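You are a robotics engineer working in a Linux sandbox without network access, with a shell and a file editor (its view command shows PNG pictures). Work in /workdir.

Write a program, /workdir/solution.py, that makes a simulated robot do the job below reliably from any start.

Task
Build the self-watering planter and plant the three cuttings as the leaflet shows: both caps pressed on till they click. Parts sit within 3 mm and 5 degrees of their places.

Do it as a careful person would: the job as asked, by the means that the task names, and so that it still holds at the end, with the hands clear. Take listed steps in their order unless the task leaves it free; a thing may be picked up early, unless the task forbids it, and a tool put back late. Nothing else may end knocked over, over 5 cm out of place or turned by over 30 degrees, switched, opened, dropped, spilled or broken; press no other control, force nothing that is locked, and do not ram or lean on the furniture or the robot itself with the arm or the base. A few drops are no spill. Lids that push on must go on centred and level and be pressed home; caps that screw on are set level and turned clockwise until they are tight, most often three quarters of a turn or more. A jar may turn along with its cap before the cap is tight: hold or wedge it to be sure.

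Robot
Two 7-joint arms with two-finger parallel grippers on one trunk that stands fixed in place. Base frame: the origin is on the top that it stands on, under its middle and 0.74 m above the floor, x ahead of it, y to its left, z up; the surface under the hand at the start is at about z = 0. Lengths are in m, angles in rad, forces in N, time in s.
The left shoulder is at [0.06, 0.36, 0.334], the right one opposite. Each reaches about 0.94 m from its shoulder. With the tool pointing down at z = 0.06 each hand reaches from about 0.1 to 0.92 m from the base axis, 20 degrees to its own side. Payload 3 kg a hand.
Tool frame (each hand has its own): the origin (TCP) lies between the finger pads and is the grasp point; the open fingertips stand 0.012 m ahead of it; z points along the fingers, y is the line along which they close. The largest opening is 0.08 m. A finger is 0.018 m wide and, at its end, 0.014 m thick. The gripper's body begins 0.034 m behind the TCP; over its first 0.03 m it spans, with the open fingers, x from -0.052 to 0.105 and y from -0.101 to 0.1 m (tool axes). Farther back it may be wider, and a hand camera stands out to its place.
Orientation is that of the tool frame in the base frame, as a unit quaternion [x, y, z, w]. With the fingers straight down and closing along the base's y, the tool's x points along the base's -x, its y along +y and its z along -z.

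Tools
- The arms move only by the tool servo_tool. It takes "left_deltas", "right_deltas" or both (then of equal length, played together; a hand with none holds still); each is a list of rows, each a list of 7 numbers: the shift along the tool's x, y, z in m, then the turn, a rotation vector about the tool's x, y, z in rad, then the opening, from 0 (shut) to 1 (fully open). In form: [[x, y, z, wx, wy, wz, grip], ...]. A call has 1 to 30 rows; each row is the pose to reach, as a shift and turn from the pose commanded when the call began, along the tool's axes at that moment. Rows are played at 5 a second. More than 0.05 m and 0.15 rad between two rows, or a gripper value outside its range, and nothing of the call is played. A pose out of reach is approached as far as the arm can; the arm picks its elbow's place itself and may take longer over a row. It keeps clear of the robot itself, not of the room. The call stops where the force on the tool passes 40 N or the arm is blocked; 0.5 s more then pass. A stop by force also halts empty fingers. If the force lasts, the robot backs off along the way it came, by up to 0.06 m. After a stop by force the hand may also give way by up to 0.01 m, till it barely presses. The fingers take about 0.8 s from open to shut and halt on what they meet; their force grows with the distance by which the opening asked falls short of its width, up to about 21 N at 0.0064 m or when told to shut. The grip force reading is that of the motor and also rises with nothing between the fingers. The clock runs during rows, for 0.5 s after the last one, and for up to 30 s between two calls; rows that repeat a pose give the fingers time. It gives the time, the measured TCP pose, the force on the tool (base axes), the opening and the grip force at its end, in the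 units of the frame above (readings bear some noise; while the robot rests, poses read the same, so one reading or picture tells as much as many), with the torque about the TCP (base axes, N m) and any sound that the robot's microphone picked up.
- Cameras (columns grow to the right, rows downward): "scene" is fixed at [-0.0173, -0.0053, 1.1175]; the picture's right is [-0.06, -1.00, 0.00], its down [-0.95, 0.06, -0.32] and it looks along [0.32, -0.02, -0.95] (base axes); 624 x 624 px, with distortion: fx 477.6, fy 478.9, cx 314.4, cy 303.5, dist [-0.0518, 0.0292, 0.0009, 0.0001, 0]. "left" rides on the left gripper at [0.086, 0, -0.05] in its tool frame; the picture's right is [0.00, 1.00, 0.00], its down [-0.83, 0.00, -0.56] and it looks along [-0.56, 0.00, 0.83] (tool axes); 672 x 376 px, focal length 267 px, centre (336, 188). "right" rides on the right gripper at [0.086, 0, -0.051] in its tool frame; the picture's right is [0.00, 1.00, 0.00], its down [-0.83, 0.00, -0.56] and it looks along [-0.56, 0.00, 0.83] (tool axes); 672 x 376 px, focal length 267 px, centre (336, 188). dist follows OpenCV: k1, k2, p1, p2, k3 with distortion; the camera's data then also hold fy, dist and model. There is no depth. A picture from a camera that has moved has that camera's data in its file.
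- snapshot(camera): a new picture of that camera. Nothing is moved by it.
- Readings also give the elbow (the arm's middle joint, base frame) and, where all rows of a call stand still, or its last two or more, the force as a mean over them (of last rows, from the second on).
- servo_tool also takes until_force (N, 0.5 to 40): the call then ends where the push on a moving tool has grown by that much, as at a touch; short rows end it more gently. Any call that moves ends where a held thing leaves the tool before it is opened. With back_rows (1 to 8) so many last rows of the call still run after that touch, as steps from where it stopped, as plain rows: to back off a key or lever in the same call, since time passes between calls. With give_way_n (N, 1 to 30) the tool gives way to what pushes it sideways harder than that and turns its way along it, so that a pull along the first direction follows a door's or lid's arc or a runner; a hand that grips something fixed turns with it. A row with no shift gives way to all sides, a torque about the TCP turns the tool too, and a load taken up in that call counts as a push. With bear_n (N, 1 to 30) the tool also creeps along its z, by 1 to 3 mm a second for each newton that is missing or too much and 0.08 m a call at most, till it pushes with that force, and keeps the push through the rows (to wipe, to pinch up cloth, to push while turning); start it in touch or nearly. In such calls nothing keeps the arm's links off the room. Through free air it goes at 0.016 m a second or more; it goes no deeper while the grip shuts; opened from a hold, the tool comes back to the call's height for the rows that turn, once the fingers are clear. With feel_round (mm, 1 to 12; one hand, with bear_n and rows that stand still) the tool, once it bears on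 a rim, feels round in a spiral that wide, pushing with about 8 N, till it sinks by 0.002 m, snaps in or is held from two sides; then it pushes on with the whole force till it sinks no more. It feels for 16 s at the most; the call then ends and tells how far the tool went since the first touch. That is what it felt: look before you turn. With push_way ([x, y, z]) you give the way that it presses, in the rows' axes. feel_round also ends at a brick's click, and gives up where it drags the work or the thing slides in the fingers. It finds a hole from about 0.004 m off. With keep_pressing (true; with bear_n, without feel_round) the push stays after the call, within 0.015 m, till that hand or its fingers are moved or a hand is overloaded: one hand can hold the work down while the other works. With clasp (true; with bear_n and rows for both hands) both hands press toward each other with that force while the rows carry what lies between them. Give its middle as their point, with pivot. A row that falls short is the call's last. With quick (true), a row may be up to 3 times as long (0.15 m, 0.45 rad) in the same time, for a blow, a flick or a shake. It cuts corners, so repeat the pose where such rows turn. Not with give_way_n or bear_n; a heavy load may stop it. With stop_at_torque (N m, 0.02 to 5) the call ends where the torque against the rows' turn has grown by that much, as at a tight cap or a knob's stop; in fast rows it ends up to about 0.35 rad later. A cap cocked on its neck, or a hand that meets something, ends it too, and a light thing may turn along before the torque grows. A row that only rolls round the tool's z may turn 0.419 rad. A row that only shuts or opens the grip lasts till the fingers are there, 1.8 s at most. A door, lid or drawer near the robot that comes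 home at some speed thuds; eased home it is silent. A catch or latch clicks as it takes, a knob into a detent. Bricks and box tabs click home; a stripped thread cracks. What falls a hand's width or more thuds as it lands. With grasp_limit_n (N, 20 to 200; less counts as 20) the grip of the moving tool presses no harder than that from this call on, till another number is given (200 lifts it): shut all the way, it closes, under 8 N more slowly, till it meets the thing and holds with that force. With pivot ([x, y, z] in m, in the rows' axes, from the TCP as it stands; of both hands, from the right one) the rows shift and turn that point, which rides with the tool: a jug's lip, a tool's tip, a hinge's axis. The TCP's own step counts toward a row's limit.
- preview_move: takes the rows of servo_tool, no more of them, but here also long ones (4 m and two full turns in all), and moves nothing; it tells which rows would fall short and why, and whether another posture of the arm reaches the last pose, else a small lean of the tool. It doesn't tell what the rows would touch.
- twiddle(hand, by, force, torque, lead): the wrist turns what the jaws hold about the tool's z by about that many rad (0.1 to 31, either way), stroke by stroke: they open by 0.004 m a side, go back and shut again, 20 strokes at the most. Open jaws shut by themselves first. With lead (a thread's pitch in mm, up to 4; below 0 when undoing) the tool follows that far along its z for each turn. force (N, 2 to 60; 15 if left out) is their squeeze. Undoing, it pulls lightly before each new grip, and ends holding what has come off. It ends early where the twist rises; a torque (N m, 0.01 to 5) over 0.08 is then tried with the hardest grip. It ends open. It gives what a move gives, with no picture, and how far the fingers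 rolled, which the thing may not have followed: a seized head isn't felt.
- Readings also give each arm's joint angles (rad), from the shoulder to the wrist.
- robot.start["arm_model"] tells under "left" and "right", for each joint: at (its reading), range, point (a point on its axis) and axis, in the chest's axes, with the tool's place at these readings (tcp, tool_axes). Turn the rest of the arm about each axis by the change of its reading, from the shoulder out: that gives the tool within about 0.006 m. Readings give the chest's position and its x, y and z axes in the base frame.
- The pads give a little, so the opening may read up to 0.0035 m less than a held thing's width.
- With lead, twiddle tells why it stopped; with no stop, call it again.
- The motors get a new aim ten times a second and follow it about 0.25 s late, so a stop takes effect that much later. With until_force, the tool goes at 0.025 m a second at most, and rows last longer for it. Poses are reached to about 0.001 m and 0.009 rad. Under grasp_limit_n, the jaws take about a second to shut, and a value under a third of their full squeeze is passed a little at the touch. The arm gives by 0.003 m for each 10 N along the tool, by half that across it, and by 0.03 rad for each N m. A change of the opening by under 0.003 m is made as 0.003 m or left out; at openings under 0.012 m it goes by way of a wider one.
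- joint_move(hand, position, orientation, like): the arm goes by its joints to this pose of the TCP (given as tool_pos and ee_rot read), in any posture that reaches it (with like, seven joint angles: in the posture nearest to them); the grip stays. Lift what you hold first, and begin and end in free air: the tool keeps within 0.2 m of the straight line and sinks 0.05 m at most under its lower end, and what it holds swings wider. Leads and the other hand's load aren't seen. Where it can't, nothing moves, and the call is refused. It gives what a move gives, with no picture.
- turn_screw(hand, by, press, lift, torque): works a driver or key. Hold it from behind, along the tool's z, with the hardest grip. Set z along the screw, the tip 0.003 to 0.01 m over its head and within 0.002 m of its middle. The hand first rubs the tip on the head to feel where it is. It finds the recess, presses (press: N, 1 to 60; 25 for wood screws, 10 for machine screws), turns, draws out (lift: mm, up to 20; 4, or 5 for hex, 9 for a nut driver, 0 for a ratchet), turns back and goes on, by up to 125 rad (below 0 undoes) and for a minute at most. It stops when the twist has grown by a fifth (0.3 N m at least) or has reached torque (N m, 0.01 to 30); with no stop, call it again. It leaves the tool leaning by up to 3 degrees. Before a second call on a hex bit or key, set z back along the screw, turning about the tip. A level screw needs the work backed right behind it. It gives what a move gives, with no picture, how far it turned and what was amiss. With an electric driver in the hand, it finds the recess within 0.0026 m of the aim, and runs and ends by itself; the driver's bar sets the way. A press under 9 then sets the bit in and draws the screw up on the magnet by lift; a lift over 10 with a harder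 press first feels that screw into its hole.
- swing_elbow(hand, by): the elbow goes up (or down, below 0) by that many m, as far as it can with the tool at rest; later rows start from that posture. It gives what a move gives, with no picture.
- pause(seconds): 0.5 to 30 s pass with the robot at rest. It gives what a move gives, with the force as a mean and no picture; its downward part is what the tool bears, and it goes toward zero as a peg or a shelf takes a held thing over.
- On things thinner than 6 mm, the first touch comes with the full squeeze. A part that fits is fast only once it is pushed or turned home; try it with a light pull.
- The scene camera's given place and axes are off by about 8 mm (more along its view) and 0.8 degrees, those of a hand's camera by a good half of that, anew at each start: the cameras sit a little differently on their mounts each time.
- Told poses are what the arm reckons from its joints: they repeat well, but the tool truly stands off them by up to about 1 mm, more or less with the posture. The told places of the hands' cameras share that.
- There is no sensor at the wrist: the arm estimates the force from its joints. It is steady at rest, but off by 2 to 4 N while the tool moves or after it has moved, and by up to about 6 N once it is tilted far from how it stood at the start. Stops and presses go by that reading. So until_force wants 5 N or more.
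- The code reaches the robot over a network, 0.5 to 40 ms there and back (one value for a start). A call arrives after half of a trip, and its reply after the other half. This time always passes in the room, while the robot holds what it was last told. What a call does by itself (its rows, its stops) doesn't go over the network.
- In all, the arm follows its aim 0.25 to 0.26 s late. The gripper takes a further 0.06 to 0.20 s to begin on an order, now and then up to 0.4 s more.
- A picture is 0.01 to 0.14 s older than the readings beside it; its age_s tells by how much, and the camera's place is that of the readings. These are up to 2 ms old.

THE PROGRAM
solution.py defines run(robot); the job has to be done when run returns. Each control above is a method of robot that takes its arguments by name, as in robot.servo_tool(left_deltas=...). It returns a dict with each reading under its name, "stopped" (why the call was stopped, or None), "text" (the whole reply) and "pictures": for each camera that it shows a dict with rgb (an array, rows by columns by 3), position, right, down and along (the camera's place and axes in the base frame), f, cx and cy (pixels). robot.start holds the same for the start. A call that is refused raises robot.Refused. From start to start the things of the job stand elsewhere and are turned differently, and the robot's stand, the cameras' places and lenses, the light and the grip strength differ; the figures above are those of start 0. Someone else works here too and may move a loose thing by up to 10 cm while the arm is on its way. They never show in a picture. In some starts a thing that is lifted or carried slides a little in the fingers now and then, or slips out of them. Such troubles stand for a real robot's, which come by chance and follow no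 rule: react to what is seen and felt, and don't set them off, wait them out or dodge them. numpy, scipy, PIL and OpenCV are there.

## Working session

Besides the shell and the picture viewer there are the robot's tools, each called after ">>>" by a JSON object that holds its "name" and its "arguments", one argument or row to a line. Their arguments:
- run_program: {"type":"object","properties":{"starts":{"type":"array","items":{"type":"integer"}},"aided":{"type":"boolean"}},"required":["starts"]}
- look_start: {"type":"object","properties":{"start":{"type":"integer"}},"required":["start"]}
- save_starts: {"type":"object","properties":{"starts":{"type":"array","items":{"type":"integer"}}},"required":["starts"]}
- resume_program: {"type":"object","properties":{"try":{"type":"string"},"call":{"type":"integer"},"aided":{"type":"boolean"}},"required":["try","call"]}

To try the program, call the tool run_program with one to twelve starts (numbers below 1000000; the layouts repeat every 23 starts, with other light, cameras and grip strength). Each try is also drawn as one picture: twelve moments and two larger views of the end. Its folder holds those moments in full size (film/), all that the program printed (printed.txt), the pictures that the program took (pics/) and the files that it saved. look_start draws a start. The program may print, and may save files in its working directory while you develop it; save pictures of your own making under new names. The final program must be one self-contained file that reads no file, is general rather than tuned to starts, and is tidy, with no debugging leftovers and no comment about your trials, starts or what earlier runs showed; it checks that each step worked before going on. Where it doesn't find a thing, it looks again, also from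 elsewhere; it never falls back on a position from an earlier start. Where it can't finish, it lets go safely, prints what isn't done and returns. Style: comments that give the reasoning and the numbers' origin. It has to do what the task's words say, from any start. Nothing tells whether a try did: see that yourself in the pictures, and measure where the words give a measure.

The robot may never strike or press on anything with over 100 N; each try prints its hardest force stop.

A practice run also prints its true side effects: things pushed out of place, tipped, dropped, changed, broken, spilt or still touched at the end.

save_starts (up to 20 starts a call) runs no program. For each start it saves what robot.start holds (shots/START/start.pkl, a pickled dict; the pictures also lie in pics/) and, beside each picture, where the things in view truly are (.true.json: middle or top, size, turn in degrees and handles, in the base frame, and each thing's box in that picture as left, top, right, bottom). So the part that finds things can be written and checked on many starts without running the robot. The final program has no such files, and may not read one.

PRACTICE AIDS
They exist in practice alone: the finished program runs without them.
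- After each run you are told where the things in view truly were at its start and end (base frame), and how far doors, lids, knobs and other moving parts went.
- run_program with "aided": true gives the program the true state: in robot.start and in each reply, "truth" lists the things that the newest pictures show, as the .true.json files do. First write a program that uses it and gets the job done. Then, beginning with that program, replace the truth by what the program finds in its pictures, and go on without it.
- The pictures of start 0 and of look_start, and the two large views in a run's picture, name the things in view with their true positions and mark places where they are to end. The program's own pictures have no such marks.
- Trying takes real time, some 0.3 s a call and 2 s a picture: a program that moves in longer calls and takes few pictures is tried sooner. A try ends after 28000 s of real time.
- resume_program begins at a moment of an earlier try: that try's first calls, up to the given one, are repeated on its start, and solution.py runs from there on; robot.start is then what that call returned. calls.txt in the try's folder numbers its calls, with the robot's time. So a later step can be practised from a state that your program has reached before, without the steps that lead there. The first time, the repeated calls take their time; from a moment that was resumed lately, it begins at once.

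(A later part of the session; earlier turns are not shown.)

```bash
cd /workdir && cat src/h_job.py | head -420
```

```text
# ----------------------------------------------------------------------------- the job

TOUCH = 6       # N; the force reading strays by up to 4 N while the tool moves


class Step:
    """One part's place: at this point (mm) in the frame of the thing that the step base has fitted.
    From where the part first meets its hole or neck it sinks by sink; from above all round it, by
    depth. It has gone in once it stands no more than proud over its place. A part that its hole
    does not centre may be left as far off as play."""

    def __init__(self, shape, base, at, sink=0, depth=None, proud=3, play=np.inf):
        self.shape, self.base, self.at = shape, base, np.array(at) * MM
        self.sink, self.lift = sink * MM, (depth or sink) * MM + HOVER
        self.proud, self.play = proud * MM, play * MM
        self.thing = None

    @property
    def guide(self):
        """The thing by which the place is measured. So that the play of pot and cutting does not
        add up, a cutting goes by the deck."""
        return (self.base.base if self.shape is CUTTING else self.base).thing

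    @property
    def seat(self):
        base = self.base.thing.pose if self.base.thing else self.base.seat
        return base @ pose_of(self.at)

    @property
    def place(self):
        return Place(self.seat, self.lift, self.shape.turns)

    def holds(self, thing):
        """Whether the thing is down in this place. A part that has missed its hole stands at least
        7 mm too high. Only a cutting is free to turn, and the task allows 5 degrees."""
        off = inverse(self.place.nearest(self.shape, thing.pose)) @ thing.pose
        rise = np.abs((placed(off, self.shape.corners) - self.shape.corners)[:, 2]).max()
        return bool(rise < 0.004 and np.hypot(*off[:2, 3]) < (0.01 if self.shape is DECK else 0.005)
                    and tilt_of(off) < 5 * DEG and abs(yaw_of(off)) < 3.5 * DEG)

    def miss(self, thing):
        """How far the thing's middle is off to the side."""
        return np.hypot(*(thing.middle - placed(self.seat, self.shape.middle))[:2])

    def met_by(self, thing):
        """Whether the thing may stay as it is. 0.7 mm are allowed for the measurement."""
        return self.holds(thing) and self.miss(thing) < self.play + 0.0007


def leaflet_steps(trough):
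    """The steps in the leaflet's order. A cutting's lower leaf points to the end with the gauge.
    The deck is only 2.5 mm high at its middle when one side is caught on the rim; caps stand
    2 mm high till they click, and an arch that has swung past its sockets 3 mm. Of the task's 3 mm,
    up to 1.5 go to the deck's play in the trough. An arch that a jolt tips to the end of its play
    stays there, with its middle 3 mm off."""
    start = Step(TROUGH, None, (0, 0, 0))
    start.thing = trough
    deck = Step(DECK, start, (0, 0, 53), sink=7, proud=1.8)
    pots = [Step(POT, deck, (*place, -13), sink=25) for place in POT_PLACES]
    tube = Step(TUBE, deck, (*GAUGE_PLACE, -45), sink=57)
    return [*[Step(WICK, start, (*place, 8), sink=12, depth=52) for place in POT_PLACES],
            deck, Step(FILLER_CAP, deck, (*FILLER_PLACE, 14), sink=11, proud=4), *pots,
            tube, Step(FLOAT, tube, (0, 0, 4), sink=91),
            Step(GAUGE_CAP, tube, (0, 0, 87), sink=8, depth=22, proud=4),
            *[Step(ARCH, deck, (*place, 12), sink=20, proud=2, play=1.2) for place in ARCH_PLACES],
            *[Step(CUTTING, pot, (0, 0, 4), sink=36, play=1.2) for pot in pots]]


class Builder(Crew):
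    """Carries out the steps."""

    def __init__(self, robot):
        super().__init__(robot)
        self.steps = leaflet_steps(self.trough)
        self.checked = False    # the whole planter has been looked at since the last move

    # -- handling

    def enter(self, arm, way):
        self.planner.tried.append((arm, way.goal))
        self.travel(arm, way.gate_joints, way.gate)
        arm.way = way

    def lift(self, arm):
        """Straight up to the top of the hand's way."""
        arm.move(moved(arm.aim, max(arm.way.above[2, 3] - arm.aim[2, 3], 0.001) * UP), pace=0.25)

    def leave(self, arm):
        """Up and out of the hand's way, into free air."""
        if arm.aim[2, 3] < arm.way.above[2, 3] - 0.003:
            self.lift(arm)
        way, arm.way = arm.way, None
        arm.move(way.gate, pace=0.5)

    def measure_hold(self, arm, view):
        """Fits the held thing to the view. Between the flat pads it can only slide along them, turn
        about the line along which they close and, where it is round, roll. Mostly it has not, so a
        larger slide has to fit clearly better."""
        thing, trials = arm.load, []
        _, _, along, point = (arm.hold @ arm.grip.frame)[:3].T
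        frame = view.tool @ pose_of(point) @ turn(y=np.arctan2(along[0], along[2]))
        for slide, handicap in ((0.0005, 0), (0.003, 0.08), (0.007, 0.15)):
            thing.pose = view.tool @ arm.hold
            roll = 0.015 + 12 * slide * (thing.shape is not DECK)
            spread = [slide, 0.0005, slide, 0.015, 0.01 + 15 * slide, roll]
            support, count = align(thing, [view], self.others(), spread, 0.001 + 2 * slide, frame=frame)
            change = inverse(view.tool) @ thing.pose @ inverse(arm.hold)  # DEV
            note('  hold', slide / MM, support, count, change[:3, 3] / MM, rotation_vector(change[:3, :3]) / DEG, 'err', Dev.err(thing))  # DEV
            # A few edges are soon matched by chance, so they count for less.
            trials.append((support * count / (count + 15) - handicap, inverse(view.tool) @ thing.pose))
            if trials[-1][0] > 0.75:
                break
        support, hold = max(trials, key=lambda trial: trial[0])
        arm.hold = hold if support > 0.33 else arm.hold
        thing.pose = view.tool @ arm.hold

    def measure_swing(self, arm, views):
        """Fits how the held arch has swung about the middle of its bow. A leg's two edges are easily
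        mistaken for each other, so the fit starts anew every 2 degrees, which is half a leg's width."""
        arch, trials = arm.load, []
        for swing in np.linspace(-12, 12, 13) * DEG:
            bow = arm.pose @ arm.hold @ pose_of(ARCH_BOW * MM) @ turn(y=swing)
            arch.pose = bow @ pose_of(-ARCH_BOW * MM)
            support, _ = align(arch, views, self.others(), [0.001, 0.0005, 0.001, 0.01, 0.02, 0], 0.003, frame=bow)
            trials.append((support - 0.3 * abs(swing), arch.pose))
        note('  swings', np.array([100 * trial[0] for trial in trials]).round().astype(int))  # DEV
        _, arch.pose = max(trials, key=lambda trial: trial[0])
        arm.hold = inverse(arm.pose) @ arch.pose

    def pick(self, plan):
        """Takes the thing. It is measured from three heights on the way, as it may have been moved."""
        arm, thing, way = plan.arm, plan.thing, plan.pick
        expected, views = thing.pose, []
        Dev.tag = 'pick ' + thing.shape.name  # DEV
        self.stand_aside(self.planner.other(arm), plan.aside)
        arm.set_opening(plan.grip.openings[0])
        self.enter(arm, way)
        for slide in (0.003, 0.002):
            views.append(self.look(arm))
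            there = self.measure(thing, views[-1:], slide) and self.measure(thing, views, slide)
            thing.lost = not there or gap_between(thing.pose, expected)[0] > 0.012
            if any(other.lost for other in self.things):
                self.planner.tried.pop()
                raise Trouble("something is not where it was")
            arm.move(moved(thing.pose @ inverse(expected) @ way.goal, way.lift * UP))
        thing.set_here = False
        if arm.lower(way.lift, 0.004, TOUCH + 2):
            thing.sure = False
            raise Trouble(f"the fingers met something on their way to the {thing.shape.name}")
        self.measure(thing, views + [self.look(arm)], 0.001)
        # 20 N is the gentlest grip that there is; 200 lifts the limit.
        arm.set_opening(0, grasp_limit_n=20 if thing.shape is CUTTING else 200)
        note('  width', arm.width / MM)  # DEV
        if not -0.005 < arm.width - plan.grip.width < 0.003:    # the pads give by up to 3.5 mm
            thing.sure = thing.lost     # either way it is looked for close by
            raise Trouble(f"the fingers did not close on the {thing.shape.name}")
        # Closing has drawn the grip's point into the middle between the pads.
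        hold = inverse(arm.pose) @ thing.pose
        arm.hold = moved(hold, [0, -placed(hold, plan.grip.point)[1], 0])
        arm.load, arm.grip, arm.origin = thing, plan.grip, Place(thing.pose, thing.lift)
        thing.held, thing.lost = True, False
        self.lift(arm)
        Dev.tag = 'lifted ' + thing.shape.name  # DEV
        self.measure_hold(arm, self.look(arm))
        self.leave(arm)
        self.planner.tried.pop()

    def line_up(self, arm, place, sink, step):
        """Brings the held thing to just over its hole. Returns the tool's pose at which it will be
        home. The part and its place are measured in the same pictures, so that errors cancel."""
        shape = arm.load.shape
        Dev.tag = 'hover ' + shape.name  # DEV
        for height in (sink + 0.008, sink + 0.003):
            view = self.look(arm)
            self.measure_hold(arm, view)
            if step and (step.guide.lost or not self.measure(step.guide, [view], 0.001)):
                step.guide.lost = True
                raise Trouble(f"the {step.guide.shape.name} is not where it was")
            goal = (step.place if step else place).nearest(shape, arm.way.goal @ arm.hold) @ inverse(arm.hold)
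            if not self.planner.allows(goal, arm.grip.openings[1]):
                raise Trouble(f"the {shape.name} has slid too far in the fingers")
            over = arm.aim[2, 3] - goal[2, 3]
            arm.move(moved(goal, over * UP), pace=0.15)
            if arm.lower(over - height, 0.004, TOUCH + 2):
                note('  early touch', (arm.pose - goal)[:3, 3] / MM, arm.force)  # DEV
                break
        return goal

    def put(self, arm, way, place, step=None):
        """Sets the held thing into the place, which is the step's if there is one, and lets go."""
        thing, goal, sink = arm.load, way.goal, step.sink if step else max(place.lift - HOVER, 0.005)
        self.enter(arm, way)
        arm.move(way.above, pace=0.5)
        arm.snapped = False
        try:
            for _ in range(3):
                goal = self.line_up(arm, place, sink, step)
                if self.feed(arm, goal, sink, step):
                    break
                self.lift(arm)
            else:
                if step:
                    step.base.thing.sure = False
                raise Trouble(f"the {thing.shape.name} does not go into its place")
        except Slip as slip:    # from here it may well have dropped into its place, so it is looked for there first
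            print(f"Trouble: {slip}.")
            note('TROUBLE', slip, 'over its place')  # DEV
        thing.pose = moved(goal, (arm.pose - goal)[:3, 3] * [1, 1, 0]) @ arm.hold
        thing.lift, thing.clicked, thing.presses = max(way.lift, PICK_LIFT), arm.snapped, 0
        arm.load, thing.held, thing.set_here = None, False, True
        self.let_go(arm, thing, step)
        for _ in range(3):
            if step and thing.sure and step.miss(thing) > step.play:
                self.centre(arm, thing, step)
        self.leave(arm)
        if step and thing.sure:
            self.planner.tried.clear()

    def let_go(self, arm, thing, step):
        """Opens the fingers, lifts them off, and looks whether the thing has stayed in its place.
        What is under strain follows one finger, so the fingers first give it just 2 mm each."""
        thing.sure = False
        arm.set_opening(arm.grip.width + 0.0042)
        if thing.shape is TUBE and thing.standing and not step:
            arm.lower(0.003, 0.001, TOUCH)      # if its collar rests on the pads, it stays hanging on one
        arm.set_opening(arm.grip.openings[1])
        self.lift(arm)
        Dev.tag = 'left ' + thing.shape.name  # DEV
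        views = [self.look(arm)]
        thing.sure = self.sits(thing, step, views) if step else self.measure(thing, views, 0.002)
        note('  TRUE', Dev.rec(thing), step and step.miss(thing) / MM)  # DEV

    def centre(self, arm, thing, step):
        """Takes the thing under the hand, and sets it in the middle of its place. An arch need only
        be tipped upright. A cutting has to be lifted; it may have missed by chance or for hanging
        aslant, so half the miss is allowed for."""
        seat, rise = step.place.nearest(thing.shape, thing.pose), 0.001 * UP
        if thing.shape is CUTTING:
            rise = 0.003 * UP
            arm.hold = moved(arm.hold, arm.hold[:3, :3] @ ((inverse(seat) @ thing.pose)[:3, 3] * [0.5, 0.5, 0]))
        grasp, goal = thing.pose @ inverse(arm.hold), seat @ inverse(arm.hold)
        note('  centre', step.miss(thing) / MM)  # DEV
        thing.sure = False
        arm.move(moved(grasp, arm.way.lift * UP), pace=0.25)
        if not arm.lower(arm.way.lift, 0.004, TOUCH):
            arm.set_opening(0)
            arm.move(moved(grasp, rise), moved(goal, rise), pace=0.05)
            arm.lower(rise[2] + 0.003, 0.001, TOUCH)
            note('  refed', (arm.pose - goal)[:3, 3] / MM, arm.force)  # DEV
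            thing.pose = goal @ arm.hold
            self.let_go(arm, thing, step)

    def straighten(self, plan, step):
        """Goes back to a part that is down in its place but off its middle, and centres it."""
        arm = plan.arm
        self.stand_aside(self.planner.other(arm), plan.aside)
        arm.set_opening(plan.grip.openings[0])
        self.enter(arm, plan.pick)
        arm.grip, arm.hold = plan.grip, plan.hold
        self.centre(arm, plan.thing, step)
        self.leave(arm)

    def feed(self, arm, goal, sink, step):
        """Lowers the held thing, from just over its hole, till it bears. True if it is then home.
        Where it stops short, it stands on the rim, and the hand feels round for the hole."""
        def height():
            return arm.pose[2, 3] - goal[2, 3]

        proud = step.proud if step else 0.004
        touched = arm.lower(0.006, 0.001, TOUCH) or arm.lower(sink + 0.003, 0.0015, TOUCH)
        note('  fed', touched, (arm.pose - goal)[:3, 3] / MM, arm.force)  # DEV
        short = height() > proud
        if short:
            arm.play([arm.aim] * 3, bear_n=8, feel_round=3, push_way=(-arm.aim[2, :3]).tolist())
            note('  felt', (arm.pose - goal)[:3, 3] / MM, arm.force)  # DEV
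        # An arch that has turned between the pads gets nearly as low with its legs 12 mm off, beside
        # the sockets. The hand's own camera sees it edge on, and so does not show that.
        across = self.look_across(arm) if short and arm.load.shape is ARCH else []
        if height() < proud and not across:
            return touched or not step
        # It may also have slid up between the fingers, or down. Two cameras may differ by 3 mm.
        home, view = goal @ arm.hold, self.look(arm)
        self.measure_hold(arm, view)
        if across:
            self.measure_swing(arm, [view, *across])
        off = (arm.pose @ arm.hold - home)[:3, 3]
        note('  off', off / MM, len(across), 'err', Dev.err(arm.load))  # DEV
        return off[2] < proud + 0.003 * len(across) and np.hypot(*off[:2]) < 0.007

    def sits(self, thing, step, views):
        """Whether the views show the thing in the step's place. An arch may lean in its sockets by
        up to 3 degrees."""
        shape, others = thing.shape, self.others(thing)
        seat = step.place.nearest(thing.shape, thing.pose)  # DEV
        trials = [Thing(shape, thing.pose @ turn(x=tip * DEG)) for tip in ((0, -2.5, 2.5) if shape is ARCH else (0,))]
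        if shape is CUTTING and len(views) > 1:
            spin_by_leaves(trials[0], views, others, self.planner.table)
        lean = 0.025 if shape in (ARCH, DECK) else 0.008
        spin = 0.08 if shape is CUTTING else 0.002 / shape.extent * bool(shape.turns)
        fits = [align(trial, views, others, [0.001, 0.001, 0.002, lean, lean, spin],
                      0.004 + lean * shape.height, frame=thing.pose) for trial in trials]
        (support, count), trial = max(fits), trials[fits.index(max(fits))]
        colour = colour_shown(trial, views, others)
        note('  sits', thing.shape.name, support, count, colour, (trial.pose - seat)[:3, 3] / MM, gap_between(trial.pose, seat)[1] / DEG, 'err', Dev.err(trial))  # DEV
        if count >= 20 and not (borne_out(support, colour) and step.holds(trial)):
            return False
        thing.pose = trial.pose if count >= 20 else thing.pose
        return True

    def push(self, arm, way, place):
        """Pushes a thing along with the held tube, and puts the tube away."""
        thing = place.thing
        self.enter(arm, way)
        arm.move(way.above, pace=0.5)
        Dev.tag = 'push ' + thing.shape.name  # DEV
        view = self.look(arm)
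        self.measure_hold(arm, view)
        if thing.lost or not self.measure(thing, [view], 0.002):
            thing.lost = True
            raise Trouble(f"the {thing.shape.name} is not where it was")
        goal = moved(way.goal, (Push(thing, place.shift).pose - way.goal @ arm.hold)[:3, 3])
        arm.move(moved(goal, way.lift * UP), pace=0.25)
        thing.sure = thing.set_here = False     # it is looked for round the push's end
        if not arm.lower(way.lift, 0.003, TOUCH):
            arm.creep(place.shift, 0.003, TOUCH)
            thing.pose = moved(thing.pose, 0.9 * (arm.pose - goal)[:3, 3] * [1, 1, 0])
            note('  pushed', (arm.pose - goal)[:3, 3] / MM, arm.force)  # DEV
            arm.move(goal, pace=0.25)
            self.look(arm)  # DEV
        self.leave(arm)
        self.set_aside(arm)

    def point_at(self, thing, arm, way, aside):
        """Brings the shut fingertips to the top of their way onto the thing, as that is seen on the way."""
        self.stand_aside(self.planner.other(arm), aside)
        arm.set_opening(0)
        self.enter(arm, way)
        before = thing.middle
        self.measure(thing, [self.look(arm)], 0.001)
        arm.move(moved(way.above, thing.middle - before), pace=0.3)

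    def drag(self, thing, poke, shift):
        """Draws the thing along under the fingertips, which hold better on it than it does on the table."""
        Dev.tag = 'drag ' + thing.shape.name  # DEV
        arm, way, _ = poke
        self.point_at(thing, *poke)
        thing.sure = thing.set_here = False     # it is looked for half way along
        thing.pose = moved(thing.pose, shift / 2)
        if arm.lower(way.lift + 0.004, 0.001, TOUCH):
            note('  touched', (arm.pose - way.goal)[:3, 3] / MM, arm.force)  # DEV
            shares = np.r_[np.zeros(6), np.linspace(0, 1, 20)]      # the push takes a second to build up
            arm.play([moved(arm.aim, share * shift) for share in shares],
                     bear_n=TOUCH, push_way=(-arm.aim[2, :3]).tolist())
            note('  dragged', (arm.pose - way.goal)[:3, 3] / MM, arm.force, arm.reply['stopped'])  # DEV
        self.leave(arm)

    def press(self, cap):
        """Presses the cap with the shut fingertips, harder each time, till it is heard to snap."""
        Dev.tag = 'press ' + cap.shape.name  # DEV
        poke = self.planner.poke(cap, [placed(cap.pose, cap.shape.height * UP)])
        if not poke:
            raise Trouble(f"no hand gets onto the {cap.shape.name}")
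        self.point_at(cap, *poke)
        arm, way, _ = poke
        above = arm.aim
        arm.snapped = False
        # The arm gives by up to 12 mm at 40 N. It stops 0.25 s late, so longer strides press harder still.
        for force, stride in ((15, 0.001), (25, 0.001), (35, 0.001), (40, 0.002)):
            if not arm.snapped:
                arm.lower(way.lift + 0.012, stride, force)
                note('  pressed', force, (arm.pose - way.goal)[:3, 3] / MM, arm.force, arm.snapped)  # DEV
                arm.move(above, pace=0.25)
        cap.clicked, cap.presses = arm.snapped, cap.presses + (not arm.snapped)
        self.leave(arm)
        if not cap.clicked:
            raise Trouble(f"the {cap.shape.name} did not click")

    # -- when something has gone wrong

    def set_aside(self, arm, skip=0):
        """Puts the held thing on a free spot or back where it was, passing over so many of these
        places. If there is no such way, it is lowered where it is till it bears."""
        thing = arm.load
        thing.pose = arm.pose @ arm.hold
        attitudes = [True] if thing.shape is DECK else [True] * (thing.standing and thing.shape.stands) + [False]
        places = [Place(thing.set_down(spot, upright), HOVER, 0, spot=True)
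                  for upright in attitudes for spot in self.planner.free_spots(thing)]
        for place in places + [arm.origin] if thing.shape.stands else [arm.origin] + places:
            way = self.planner.way_down(arm, place)
            skip -= bool(way)
            if skip < 0:
                self.put(arm, way, place)
                thing.sure = thing.set_here = False     # the trouble may have come from a false idea of it
                return
        arm.way = Way(arm.aim, 0)
        with suppress(Trouble):
            arm.lower(arm.aim[2, 3], 0.004, TOUCH)
        arm.set_opening(arm.grip.openings[0])
        self.mislay(arm)

    def mislay(self, arm):
        """Notes that the hand's load has left it and lies somewhere below."""
        thing, arm.load = arm.load, None
        thing.pose = arm.pose @ arm.hold
        thing.pose = moved(thing.pose, -thing.bottom * UP)
        thing.held, thing.lost, thing.sure, thing.lift = False, True, True, PICK_LIFT

    def recover(self):
        """Brings both hands, empty, into free air."""
        for arm in self.arms:
            for attempt in range(4):
                try:
                    if arm.load and arm.width < arm.grip.width - 0.005:
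                        self.mislay(arm)
                    if not arm.load and arm.width > arm.opening + 0.003:      # shut on something else
                        arm.set_opening(arm.width + 0.012)
                    if arm.way:
                        self.leave(arm)
```

```bash
cd /workdir && sed -n 208,410p src/d_plan.py
```

```text
        to_things = room.query(links, distance_upper_bound=0.11)[0]
        link_gap = (np.minimum.reduce([to_things, inside(self.fence, links), links[..., 2]]) - radii).min(1)
        palms = poses[:, :3, 3] - 0.07 * poses[:, :3, 2]        # the hand is a ball of 0.1 m here
        link_gap = np.minimum(link_gap, inside(self.fence, palms) - 0.1)

        def gap_to(robot):
            apart = cdist(links.reshape(-1, 3), robot[:, :3]).reshape(len(links), len(radii), -1)
            return np.minimum((apart - robot[:, 3] - radii[:, None]).min((1, 2)),
                              hand_to_balls(poses, opening, robot))

        other_pose, other_balls = self.other(arm).link_balls(aside)
        other_hand = placed(other_pose[0], [[0, y, -0.06] for y in (-0.06, 0, 0.06)]
                            + [[0.07, 0, -0.06], [0, 0, -0.02]])
        other = np.vstack([np.c_[other_balls[0], Arm.BALLS], np.c_[other_hand, np.full(5, 0.07)]])
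        upper_arm = np.dstack([balls[:, :4], np.tile(Arm.BALLS[:4], (len(balls), 1))])
        folded = np.linalg.norm(balls[:, 8:, None] - balls[:, None, :2], axis=3)    # wrist to shoulder
        moving_gap = np.minimum.reduce([gap_to(other), hand_to_balls(poses, opening, upper_arm),
                                        (folded - Arm.BALLS[:2] - Arm.BALLS[8:, None]).min((1, 2))])
        return np.c_[hand_spare, link_gap - LINK_GAP, gap_to(self.guarded) - SELF_GAP, moving_gap - SELF_GAP]

    def load_gaps(self, points, room):
        """The gap between what is carried (a row of points for each pose) and all else."""
        to_robot = (cdist(points.reshape(-1, 3), self.fixed[:, :3]) - self.fixed[:, 3]).min(1)
        to_things = room.query(points, distance_upper_bound=0.04)[0]
        return np.minimum.reduce([to_robot.reshape(to_things.shape), to_things,
                                  inside(self.fence, points), points[..., 2]]).min(1)

    def load_costs(self, shape, poses, room, on_table=False):
        """What it costs to have a thing of this shape at each of the poses, clear of all else. On
        the table, it is judged just over it and has to be within its edges."""
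        skin = shape.sparse_skin[:200 if shape.large else 40]
        points = skin @ poses[:, :3, :3].swapaxes(1, 2) + poses[:, None, :3, 3]
        gaps = self.load_gaps(points + on_table * HOVER * UP, room)
        if on_table:
            gaps = np.minimum(2 * gaps - 0.006, inside(self.table, points).min(1) / 2)
        return strain((gaps - 0.006) / 0.015)

    # -- grips

    def path_costs(self, arm, path, swings, opening, room, aside):
        """The costs of a batch of short paths (a list of batches of tool poses), and the postures
        at their ends."""
        joints, reached = arm.posture(path[0], swings)
        shares = np.full((len(joints), 11), np.inf)
        for poses in path:
            joints, there = arm.solve(poses, joints, rounds=4)
            reached &= there
            shares = np.minimum(shares, np.c_[self.spare(arm, joints, opening, room, aside) / LIKED_SPARE,
                                              (arm.slack(joints) - LEAST_SLACK) / (LIKED_SLACK - LEAST_SLACK)])
        # The controller keeps the robot off itself, so a way that may be a little too tight for it
        # does no harm. That, and what has failed before, is tried only if all else is much worse.
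        doubts = -shares[:, 2:4].clip(-0.6, 0)
        shares[:, 2:4] += doubts
        repeats = sum((np.linalg.norm(path[0][:, :3, 3] - pose[:3, 3], axis=1) < 0.08)
                      & (np.sum(path[0][:, :3, :3] * pose[:3, :3], (1, 2)) > 1 + 2 * np.cos(0.6))
                      for user, pose in self.tried if user is arm)
        return (strain(shares) + 2 * UNFIT * ~reached + 0.4 * np.abs(swings) + 20 * doubts.sum(1) + 2 * repeats
                + 2 * (np.abs(joints[:, 0]) - 1.8).clip(0)                  # an arm turned backward
                + (0.9 - joints[:, 3]).clip(0)                              # an arm stretched out
                + 0.02 * np.abs(joints[:, 6] - arm.joints[6])), joints      # a long turn of the wrist

    def best_way(self, arm, goals, lift, opening, thing, aside, costs=0.0, shifts=()):
        """The cheapest Way to one of these tool poses at the thing, from which the hand can go on by
        the shifts; or None."""
        ways, room = [], self.room([thing])
        path = [moved(goals, shift) for shift in shifts] + Way(goals, lift).steps()
        for swing in (0, -0.5, 0.5, -1, 1):
            more, joints = self.path_costs(arm, path, swing, opening, room, aside)
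            more += costs
            best = more.argmin()
            ways += [Way(goals[best], lift, joints[best], more[best])] * bool(more[best] < UNFIT)
        return cheapest(ways)

    def poke(self, thing, tops, shifts=()):
        """The arm, its Way and the other arm's posture for pressing with shut fingers on one of these
        points of the thing; or None. Best they stand upright; where they lean, their lower edge presses."""
        yaws, pitches = np.mgrid[0:360:15, -55:56:11].reshape(2, -1) * DEG
        goals = np.array([tool_pose(top, yaw, pitch) @ pose_of([0.009 * np.sign(pitch), 0, -FINGERTIP])
                          for top in tops for yaw, pitch in zip(yaws, pitches)])
        asides = [self.rest(self.other(arm), tops) for arm in self.arms]
        ways = [self.best_way(arm, goals, 0.01, 0.0, thing, aside, 3 * np.abs(np.tile(pitches, len(tops))), shifts)
                for arm, aside in zip(self.arms, asides)]
        best = ways.index(cheapest(ways))
        return ways[best] and (self.arms[best], ways[best], asides[best])

    def way_down(self, arm, place):
        """The Way by which the arm brings its load to the place as it holds it now, or None."""
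        poses = place.turned(arm.load.shape, np.arange(72) / 72)
        costs = self.load_costs(arm.load.shape, poses, self.room(), True) if place.spot else 0.0
        return self.best_way(arm, poses @ inverse(arm.hold), place.lift, arm.grip.openings[1], arm.load,
                             self.other(arm).joints, costs)

    def allows(self, pose, opening):
        """Whether a hand with this pose is clear of things and table, if only just."""
        return min(hand_to_points(pose[None], opening, self.room().data)[0],
                   hand_to_table(pose[None], opening)[0] / 2) > -0.006

    def transfer(self, thing, place=None, start=None, without=(), added=(), enough=1.5):
        """The cheapest Transfer of the thing from start (where it is, if left out) to the place,
        or None. With no place it is only picked up. The search ends at a cost that is enough."""
        shape, ends = thing.shape, [start or Place(thing.pose, thing.lift), *([place] if place else [])]
        around = self.room([thing, *without], added)
        best = None
        for grip in shape.grips:
            search = GripSearch(self, thing, grip, ends, around)
            for arm in sorted(self.arms, key=lambda arm: search.reach(arm)):
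                if best and best.cost < enough + grip.cost:
                    return best
                best = cheapest([best, search.best(arm, enough)])
        return best

    def free_spots(self, thing, away_from=()):
        """Roomy spots on the table, within easy reach, to set the thing down on; the best first."""
        xs, ys = (np.arange(low + 0.08, high - 0.08, 0.02) for low, high in self.table.T)
        spots = np.array([[x, y, 0] for x in xs for y in ys])
        room = np.minimum(cKDTree(self.room([thing]).data[1:, :2]).query(spots[:, :2])[0], inside(self.table, spots))
        reach = np.array([np.linalg.norm(spots - arm.base, axis=1) for arm in self.arms])
        usable = (room > thing.shape.width / 2 + 0.015) & (reach.min(0) > 0.2) & (spots[:, 0] > 0.15)
        for point in away_from:
            usable &= np.linalg.norm(spots[:, :2] - point[:2], axis=1) > 0.16
        merit = ((room - thing.shape.radius).clip(max=0.1) - 0.1 * (reach.max(0) - 0.65).clip(0)
                 - 0.5 * (0.34 - reach.min(0)).clip(0))
        found = []
        while usable.any() and len(found) < 4:
            found.append(spots[usable][merit[usable].argmax()])
            usable &= np.linalg.norm(spots - found[-1], axis=1) > 0.12
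        return found

    def stopover(self, thing, place, upright, stops=0):
        """The Transfer that sets the thing down on a free spot, upright or on its side, so that it
        goes on to the place easily; or the first of several that do. Its cost is that of the
        whole way. None if there is none."""
        for spot in self.free_spots(thing)[:3]:
            onward = self.transfer(thing, place, Place(thing.set_down(spot, upright), turns=0, spot=True))
            if onward:
                stop = Place(onward.pick.goal @ onward.hold, HOVER, thing.shape.turns if upright else 1)
                first = self.first_move(thing, stop, stops)
                if first:
                    first.cost += onward.cost + 1
                    return first
        return None

    def first_move(self, thing, place, stops=2):
        """The first Transfer of the cheapest way to the place with no more than so many stops."""
        best = self.transfer(thing, place)
        if not stops or (best and best.cost < EASY):
            return best
        alone = self.transfer(thing)
        if not alone or (best and best.cost < alone.cost + 2):
            return best
        if not thing.standing:
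            best = cheapest([best, self.stopover(thing, place, False)])
        if stops > 1 and thing.shape.stands and (thing.standing or not best or best.cost > 2 * EASY):
            best = cheapest([best, self.stopover(thing, place, True, int(not thing.standing))])
        return best

    def neighbours(self, thing):
        """The things round this one that could be set elsewhere; the nearest first."""
        return sorted((other for other in self.things if other is not thing and other.shape.stands
                       and not other.fitted and np.linalg.norm(other.middle - thing.middle) < 0.22),
                      key=lambda other: np.linalg.norm((other.middle - thing.middle)[:2]))

    def removal(self, others, thing, limit):
        """A Transfer, cheaper than limit, that takes one of the others away from the thing; or None."""
        for other in others:
            for spot in self.free_spots(other, [thing.middle]):
                move = self.transfer(other, Place(other.set_down(spot, other.standing), HOVER, 0, spot=True))
                if move and move.cost < limit:
                    return move
        return None

    def clearing_move(self, thing):
        """If a loose neighbour makes the thing hard to get at: the Transfer that takes that one
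        out of the way. Otherwise None."""
        alone = self.transfer(thing, enough=1)
        limit = alone.cost - 1 if alone else UNFIT
        if limit < 1:
            return None
        near = self.neighbours(thing)
        for gone in [[other] for other in near] + [near] * (len(near) > 1):
            freed = self.transfer(thing, without=gone, enough=1)
            move = freed and freed.cost < limit and self.removal(gone, thing, limit + 1)
            if move:
                return move
        return None

    def early_move(self, thing, place, planter, gone):
        """If the thing will be hard to get at once the parts gone stand in the planter: the Transfer
        that takes it to a free spot now. Otherwise None."""
        later = self.transfer(thing, without=gone, added=planter, enough=EASY - 1)
        if later and later.cost < EASY:
            return None
        now = self.transfer(thing, enough=1)
        if not now or now.cost > (later.cost - 0.5 if later else DOUBTFUL):
            return None
        return self.stopover(thing, place, thing.standing)

    def pushing_move(self, thing):
        """Close to an arm's foot there may be no room for a hand, yet enough for the gauge tube. The
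        Transfer that takes the tube to a Push after which the thing can be gripped; or None. Round
        things slide off each other, so a push is no longer than 60 mm."""
        tube, moves = self.all(TUBE)[0], []
        if tube.fitted or tube is thing or not tube.standing:
```

```bash
cd /workdir && sed -n 420,560p src/h_job.py; cat src/g_crew.py
```

```text
                        self.leave(arm)
                    if arm.load:
                        self.set_aside(arm, attempt if attempt < 3 else np.inf)
                except Trouble as trouble:
                    self.report(trouble)

    def report(self, trouble):
        print(f"Trouble: {trouble}.")
        note('TROUBLE', trouble); Dev.trouble()  # DEV
        if isinstance(trouble, Slip) and trouble.arm.load:
            self.mislay(trouble.arm)

    # -- the steps

    def early_move(self):
        """Parts that stand close to the trough may be hemmed in once the planter has grown. The
        plan that takes the next such part away while that is easier; or None."""
        planter = [Thing(step.shape, step.seat) for step in self.steps]
        shapes = [step.shape for step in self.steps]
        for thing in self.things:
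            beside = (np.abs(placed(inverse(self.trough.pose), thing.middle)[:2]) < [0.33, 0.21]).all()
            if beside and thing.shape.stands and not (thing.fitted or thing.shape is DECK) and thing.early_moves:
                first = shapes.index(thing.shape)
                gone = [other for other in self.things if other.shape in shapes[:first]]
                move = self.planner.early_move(thing, self.steps[first].place,
                                               planter[:first + shapes.count(thing.shape) - 1], gone)
                thing.early_moves = thing.early_moves - 1 if move else 0
                if move:
                    return move
        return None

    def get_at(self, thing):
        """For a thing that no hand can take: it is drawn out, or room is made round it. Failing
        that it is looked at anew."""
        dragging = self.planner.dragging_move(thing)
        if dragging:
            note('PLAN drag', thing.shape.name, thing.middle / MM, dragging[1] / MM, dragging[0][0].side, Dev.pit(dragging[0][1]), dragging[0][1].cost)  # DEV
            return self.drag(thing, *dragging)
        plan = not thing.standing and self.planner.removal(self.planner.neighbours(thing), thing, DOUBTFUL)
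        if not plan:
            thing.sure = False
            raise Trouble(f"no grip is to be had on the {thing.shape.name}")
        note('PLAN removal', plan.thing.shape.name, plan.thing.middle / MM, plan.cost)  # DEV
        self.pick(plan)
        self.put(plan.arm, plan.put, plan.place)

    def advance(self, step):
        """One move toward getting the step done; or, if a part is in its place, the step's end."""
        place = step.place
        loose = [thing for thing in self.planner.all(step.shape) if not thing.fitted]
        for thing in loose:
            if step.met_by(thing) and thing.presses < 2:
                if step.shape in CAPS and not thing.clicked:
                    self.press(thing)
                if step.shape is DECK:      # feeling for the rim may have dragged the trough along
                    self.shift(self.trough, levelled(thing.pose))
                if step.shape not in (ARCH, CUTTING):
                    thing.pose = step.seat
                step.thing, thing.fitted = thing, True
                return
        self.checked = False
        for thing in loose:
            plan = step.holds(thing) and not step.met_by(thing) and self.planner.transfer(thing)
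            if plan:
                note('PLAN straighten', thing.shape.name, plan.arm.side, step.miss(thing) / MM, Dev.pit(plan.pick), plan.cost)  # DEV
                return self.straighten(plan, step)
        plan = (step.shape is DECK and self.early_move()) or self.planner.next_move(loose, place)
        if not plan:
            return self.get_at(loose[self.random.integers(len(loose))])
        note('PLAN', plan.thing.shape.name, plan.arm.side, plan.thing.middle / MM, 'g', plan.thing.shape.grips.index(plan.grip), Dev.pit(plan.pick), Dev.pit(plan.put), plan.cost, plan.place is place or plan.place.pose[:3, 3] / MM)  # DEV
        if step.shape is DECK and plan.place is place:
            # The deck will hide the trough, so the hand measures that from the same posture beforehand.
            Dev.tag = 'before deck'  # DEV
            self.stand_aside(self.planner.other(plan.arm), plan.aside)
            self.travel(plan.arm, plan.put.gate_joints, plan.put.gate)
            self.measure(self.trough, [self.look(plan.arm)], 0.003)
        self.pick(plan)
        if isinstance(plan.place, Push):
            self.push(plan.arm, plan.put, plan.place)
        else:
            self.put(plan.arm, plan.put, plan.place, step if plan.place is place else None)

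    def check(self):
        """Looks at the finished planter from all sides. What does not seem to sit gets a closer look."""
        Dev.tag = 'check'  # DEV
        views = self.look_round(self.trough.middle + 0.06 * UP, 0.2, 0.25, 4)
        self.measure(self.planner.all(DECK)[0], views, 0.001)
        for step in self.steps:
            step.thing.sure = step.shape in (WICK, FLOAT) or self.sits(step.thing, step, views)     # those are covered
        self.checked = True

    def build(self):
        self.survey()
        troubles = 0
        for _ in range(8 * len(self.steps)):
            try:
                self.update_map()
                for step in self.steps:
                    # A part that has been knocked since is set anew, unless it is latched or carries others.
                    fast = any(other.base is step and other.thing for other in self.steps)
                    if step.thing and not (step.met_by(step.thing) or fast or step.thing.clicked):
                        step.thing.fitted, step.thing = False, None
                step = next((step for step in self.steps if not step.thing), None)
                if step:
                    self.advance(step)
                elif self.checked:
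                    return
                else:
                    self.check()
            except Trouble as trouble:
                troubles += 1
                if troubles > 20 or isinstance(trouble, DeadEnd):
                    raise
                self.report(trouble)
                self.recover()

    def finish(self):
        """Leaves the hands empty and clear, and tells what is not done."""
        self.recover()
        for arm in self.arms:
            with suppress(Trouble):
                self.stand_aside(arm, self.planner.rest(arm))
        left = [step.shape.name for step in self.steps if not (step.thing and step.holds(step.thing))]
        print(f"Not done: {', '.join(left)}." if left else "The planter is built and planted.")


def run(robot):
    builder = Builder(robot)
    Dev.things = lambda: builder.things  # DEV
    try:
        builder.build()
    except Exception as trouble:    # whatever it is, the hands still have to let go safely
        note(traceback.format_exc())  # DEV
        builder.report(trouble)
    builder.finish()


# ----------------------------------------------------------------------------- moving and looking

# Large things are looked for first: once on the map, they explain what they hide.
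THINGS = [TROUGH, BOARD, DECK, LEAFLET, *[ARCH] * 2, *[POT] * 3, TUBE, FLOAT, FILLER_CAP,
          *[CUTTING] * 3, *[WICK] * 3, GAUGE_CAP]
SAFE_HEIGHT = 0.2       # the hands stay over the tallest part (an arch, 0.18) while one is lost
# Views of the trough from above and from four sides: the camera's place from the trough's middle,
# and the tool's yaw and pitch in degrees. They are for the left hand; the right one mirrors them.
TROUGH_VIEWS = [(0, 0, 0.32, 0, 34), (-0.1, -0.05, 0.3, 0, 8), (0, -0.13, 0.3, 50, 15),
                (0, 0.13, 0.3, -50, 15), (0.09, 0, 0.33, 0, 50)]


def borne_out(support, colour):
    """Whether a thing is there, by the shares of its edges and its colour that are seen. Shadows
    may take half of the edges away, and glare much of the colour."""
    return support > 0.25 and colour > 0.12 and support + 0.5 * colour > 0.55


class Crew:
    """The two arms at work: they travel, look, and keep the planner's map up to date."""

    def __init__(self, robot):
        self.robot = robot
        self.arms = [Arm(robot, "left"), Arm(robot, "right")]
        self.planner = Planner(self.arms)
        self.random = self.planner.random
        self.planner.things = self.things = [Thing(shape, pose_of(-UP)) for shape in THINGS]
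        self.trough = self.things[0]
        for thing in self.things:
            thing.lost, thing.sure = True, False

    def others(self, thing=None):
        """The things, besides this one, that rest in known places."""
        return [other for other in self.things if not (other is thing or other.held or other.lost)]

    def travel(self, arm, joints, pose=None):
        """Through free air to this posture, in which the tool has this pose."""
        route = RouteSearch(self.planner, arm, joints).best()
        if route is None:
            Dev.noway(self, arm, joints)  # DEV
            raise NoWay(f"the {arm.side} arm finds no free way")
        arm.follow(route)
        if pose is not None: note('  arrived', len(route), (arm.pose - pose)[:3, 3] / MM, gap_between(arm.pose, pose)[1] / DEG)  # DEV
        if pose is not None:
            arm.move(pose)

    def stand_aside(self, arm, joints):
        if np.abs(arm.joints - joints).max() > 0.15:
            self.travel(arm, joints)

    def rise(self, arm, height):
        """Brings the TCP up to this height, as straight as the room allows."""
        pose = moved(arm.aim, (height - arm.aim[2, 3]) * UP)
        joints, reached = arm.solve(pose, arm.joints)
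        if height > arm.aim[2, 3] + 0.01 and reached[0] and (arm.slack(joints) > LEAST_SLACK).all():
            aside = self.planner.other(arm).joints
            if self.planner.spare(arm, joints, arm.width, self.planner.room(), aside).min() > 0:
                with suppress(Trouble):
                    self.travel(arm, joints[0], pose)

    # -- taking pictures

    def look(self, arm):
        """A new view. Things that it shows to be gone from their places are marked as lost. The
        small parts in the planter go where that goes."""
        picture = self.robot.snapshot(camera=arm.side)["pictures"][arm.side]
        arm.note_mount(picture)
        other = self.planner.other(arm)
        balls = np.vstack([self.planner.fixed, np.c_[arm.link_balls(arm.joints)[1][0], Arm.BALLS][:8],
                           np.c_[other.link_balls(other.joints)[1][0], Arm.BALLS]])
        view = View(arm, picture, balls, arm.load)
        for thing in self.others():
            thing.lost = thing.sure and (thing.shape.large or not thing.fitted) and view.misses(thing)
            if thing.lost: note('  MISSED', thing.shape.name, thing.middle / MM, Dev.err(thing))  # DEV
        return view

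    def look_from(self, arms, cameras, costs=0.0):
        """The view from the best of these poses that one of the arms gets to, in a list; an empty
        one if none does. The poses have the camera's position and the tool's axes. An arm that
        holds something stays as it is."""
        room, plans = self.planner.room(), []
        for arm in (arm for arm in arms if not arm.load):
            tools, other = cameras @ pose_of(-arm.mount[:3, 3]), self.planner.other(arm)
            aside = other.joints if other.load else self.planner.rest(other, tools[:1, :3, 3])
            more, joints = self.planner.path_costs(arm, [tools], 0.0, arm.width, room, aside)
            # The arm swings in less exactly than it comes down to a grip, so the hand keeps well off all things.
            more += 150 * (AMPLE_SPARE - hand_to_points(tools, arm.width, room.data))
            if any(thing.lost for thing in self.things):
                more += UNFIT * (hand_to_table(moved(tools, -SAFE_HEIGHT * UP), arm.width) < 0)
            # Short ways are better, and so is a way for which the other arm need not move.
            more += costs + 0.15 * np.abs(joints - arm.joints).max(1) + min(np.abs(other.joints - aside).max(), 1.5)
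            plans += [(more[k], arm, aside, joints[k], tools[k]) for k in np.argsort(more)[:2] if more[k] < UNFIT]
        for _, arm, aside, joints, pose in sorted(plans, key=lambda plan: plan[0]):
            note('  view cost', _)  # DEV
            try:
                self.stand_aside(self.planner.other(arm), aside)
                self.travel(arm, joints, pose)
                return [self.look(arm)]
            except Trouble:
                note('  view failed', __import__('sys').exc_info()[1])  # DEV
                self.planner.tried.append((arm, pose))
        note('  no view', cameras[0, :3, 3] / MM)  # DEV
        return []

    def look_at(self, target, offsets, thing=None):
        """A view of the target, where the thing is, from about one of these offsets (see look_from)."""
        count = 500
        offsets = np.resize(offsets, (count, 3))
        strays = self.random.normal(size=(count, 3)) * np.linspace(0, 0.4, count)[:, None]
        sights = strays * np.linalg.norm(offsets[0]) - offsets
        # The fingers fill the picture's foot, so the target is kept toward its head.
        yaws, nods = self.random.uniform([-np.pi, -0.4], [np.pi, 0.15], (count, 2)).T
        ahead, aside, up = (unit(sights)[:, None] @ turns_about(2, yaws)[:, :3, :3])[:, 0].T
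        pitches = CAMERA_LEAN - np.arctan2(ahead, -up) + nods
        lines = target - np.linspace(0.15, 1, 18)[:, None] * sights[:, None]
        hidden = self.planner.load_gaps(lines, self.planner.room([thing])) < 0.01
        costs = 10 * np.sum(strays ** 2, 1) + (aside / 0.5) ** 4 + 0.5 * pitches ** 2 + 5 * hidden
        cameras = moved(turns_about(2, yaws) @ turns_about(1, pitches + np.pi), target - sights)
        return self.look_from(self.arms, cameras, costs)

    def look_round(self, target, radius, height, count, thing=None):
        """Views of the target from so many places on a circle over it."""
        offsets = placed(turn(z=self.random.uniform(0, 2 * np.pi)), ring(radius, height * UP, count))
        return [view for offset in offsets for view in self.look_at(target, offset, thing)]

    def look_across(self, arm):
        """The other hand's view of what this one holds, from about the line along which the fingers
        close (see look_from). Meanwhile the thing is on the map as if it stood there."""
        thing, other = arm.load, self.planner.other(arm)
        thing.pose, thing.held, thing.sure, waiting = arm.pose @ arm.hold, False, False, other.joints
        Dev.tag = 'across'  # DEV
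        try:
            views = self.look_at(thing.middle, np.outer([-0.24, 0.24], arm.pose[:3, 1]) + 0.14 * UP, thing)
            self.stand_aside(other, waiting)
            return views
        finally:
            thing.held = thing.sure = True

    def sweep(self):
        """Views of the whole table, each time from other places. One takes in about 0.4 x 0.7 m."""
        xs, ys = (np.linspace(low + 0.1, high - 0.1, count) for (low, high), count in zip(self.planner.table.T, (3, 5)))
        return [view for k, y in enumerate(ys) for x in xs[::1 - 2 * (k % 2)]
                for view in self.look_round(np.array([x, y, 0.02]), 0.1, 0.33, 1)]

    # -- the map

    def survey(self):
        """Photographs the table, calibrates the cameras and looks for all things."""
        def rows(arm, ys):
            """The near row looks back to the robot's feet, the far one out to the table's edge."""
            poses = [tool_pose([x, y * np.sign(arm.base[1]), 0.45], 0, pitch * DEG) for k, y in enumerate(ys)
                     for x, pitch in ((0.47, 20), (0.33, 45))[::1 - 2 * (k % 2)]]
            return [view for pose in poses for view in self.look_from([arm], pose[None])]

        Dev.tag = 'survey'  # DEV
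        for arm in self.arms:
            self.rise(arm, 0.4)
        views = []
        for arm in self.arms:
            own = rows(arm, (0.38, 0.12))
            set_gains(arm, own)
            views += own
        # Walls may stand close behind the table, and 0.15 m from its ends.
        self.planner.table = table_edges(views)
        self.planner.fence = self.planner.table + [[-0.35, -0.15], [0.025, 0.15]]
        for arm in self.arms[::-1]:
            outer = abs(self.planner.table[int(arm.base[1] > 0), 1]) - 0.08
            views += rows(arm, [min(outer, 0.64)] * bool(outer > 0.48))
        self.planner.table = table_edges(views)
        note('table', self.planner.table.ravel() / MM)  # DEV

        # Turned end for end, three of the trough's four rings would still fit: 0.76 of its edges.
        for least in (0.85, 0.8, 0.6):
            evidence = Evidence(views, TROUGH.colour, [], self.planner.table, self.planner.table, 0.07)
            for self.trough.pose, _ in list(search(TROUGH, evidence, self.random))[:1]:
                Dev.tag = 'calib'  # DEV
                close = [view for arm in self.arms for side in np.sign(arm.base[1:2])
                         for x, y, z, yaw, pitch in TROUGH_VIEWS for view in self.look_from([arm], tool_pose(
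                             self.trough.pose[:3, 3] + [x, side * y, z], side * yaw * DEG, pitch * DEG)[None])]
                support = calibrate(self.trough, close)
                note('calib', support, [a.camera_error[:3, 3] / MM for a in self.arms], self.trough.pose[:3, 3] / MM)  # DEV
                if support > least:
                    self.trough.lost, self.trough.sure, self.trough.fitted = False, True, True
                    return self.find_lost(views + close, self.planner.table)
            views += self.sweep()
        raise DeadEnd("the trough is not to be found")

    def shift(self, thing, pose):
        """Gives a thing its new pose. All that is fitted in the planter goes along with the trough
        or the deck."""
        change = pose @ inverse(thing.pose)
        for other in self.things:
            if other is thing or (other.fitted and thing.fitted and thing.shape.large):
                other.pose, other.lost, other.sure = change @ other.pose, False, True

    def find_lost(self, views, area):
        for thing in self.things:
            found = thing.lost and find(thing.shape, views, self.others(thing), self.planner.table, area, self.random)
            if found:
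                self.shift(thing, found.pose)
                thing.sure, thing.set_here = found.sure, False
            if found is not False and found is not np.False_: note('find', thing.shape.name, found and (found.middle / MM).round(), found and found.sure, Dev.top(), found and Dev.err(thing))  # DEV

    def inspect(self, thing):
        """Measures a thing anew in close views from all sides. If it is not there, it is lost. The
        views are aimed by its old pose, so where that proves far off, they are taken once more."""
        Dev.tag = 'inspect ' + thing.shape.name  # DEV
        distance = 0.09 + thing.shape.extent
        likely = thing.pose if thing.set_here or thing.fitted else None
        for _ in range(2):
            middle, axis = thing.middle, thing.pose[:3, 2]
            views = self.look_round(middle, 0.75 * distance, distance, 5, thing)
            for side in (-1, 1) if thing.shape in CAPS and abs(axis[2]) < 0.5 else ():      # into its ends
                views += self.look_at(middle, 0.13 * side * axis + 0.11 * UP, thing)
            area = middle[:2] + np.array([[-1], [1]]) * (thing.shape.extent + 0.03)
            found = find(thing.shape, views, self.others(thing), self.planner.table, area, self.random, likely)
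            note('inspect', thing.shape.name, len(views), found and (found.middle / MM).round(), Dev.top(), Dev.err(thing))  # DEV
            thing.lost = not found
            if found:
                self.shift(thing, found.pose)
            if np.linalg.norm(thing.middle - middle) < 0.02 and abs(thing.pose[:3, 2] @ axis) > 0.8:
                break

    def update_map(self):
        """Finds what is lost: round the place where it surely was, or else all over the table.
        Then takes a close look at what has been seen only vaguely."""
        sweeps = 0
        for _ in range(3 * len(self.things)):
            lost = [thing for thing in self.things if thing.lost]
            vague = [thing for thing in self.things if not thing.sure]
            if not lost and not vague:
                return
            if not lost:
                self.inspect(vague[0])
                continue
            for arm in self.arms:
                self.rise(arm, SAFE_HEIGHT + 0.06)
            if lost[0].sure:
                Dev.tag = 'near ' + lost[0].shape.name  # DEV
                lost[0].sure, spot = False, lost[0].middle * [1, 1, 0] + 0.02 * UP
                area = spot[:2] + np.array([[-1], [1]]) * (lost[0].shape.extent + 0.2)
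                self.find_lost(self.look_round(spot, 0.13, 0.3, 4, lost[0]), area)
            elif sweeps < 3:
                Dev.tag = 'sweep'  # DEV
                sweeps += 1
                self.find_lost(self.sweep(), self.planner.table)
            else:
                break
        raise DeadEnd(f"the {(lost + vague)[0].shape.name} is not to be found")

    def measure(self, thing, views, slide):
        """Fits a thing that rests where it is to the views: it may have slid by about slide, and
        turned accordingly. False if they show that it is not there."""
        turn_shows = bool(thing.shape.turns or thing.shape.large or not thing.standing)
        spin = slide / max(thing.shape.extent, 0.02) * turn_shows
        trial, others = Thing(thing.shape, thing.pose), self.others(thing)
        # Its height is known, but the camera's only to about 0.7 mm.
        support, count = align(trial, views, others, [slide, slide, 0.0007, 0, 0, spin], 0.002 + 1.5 * slide)
        colour = colour_shown(trial, views, others)
        note('  measure', thing.shape.name, support, count, colour, (trial.pose - thing.pose)[:3, 3] / MM, 'err', Dev.err(trial))  # DEV
        if count >= 20 and borne_out(support, colour):
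            self.shift(thing, moved(trial.pose, (thing.pose - trial.pose)[2, 3] * UP))
        return count < 20 or borne_out(support, colour)
```

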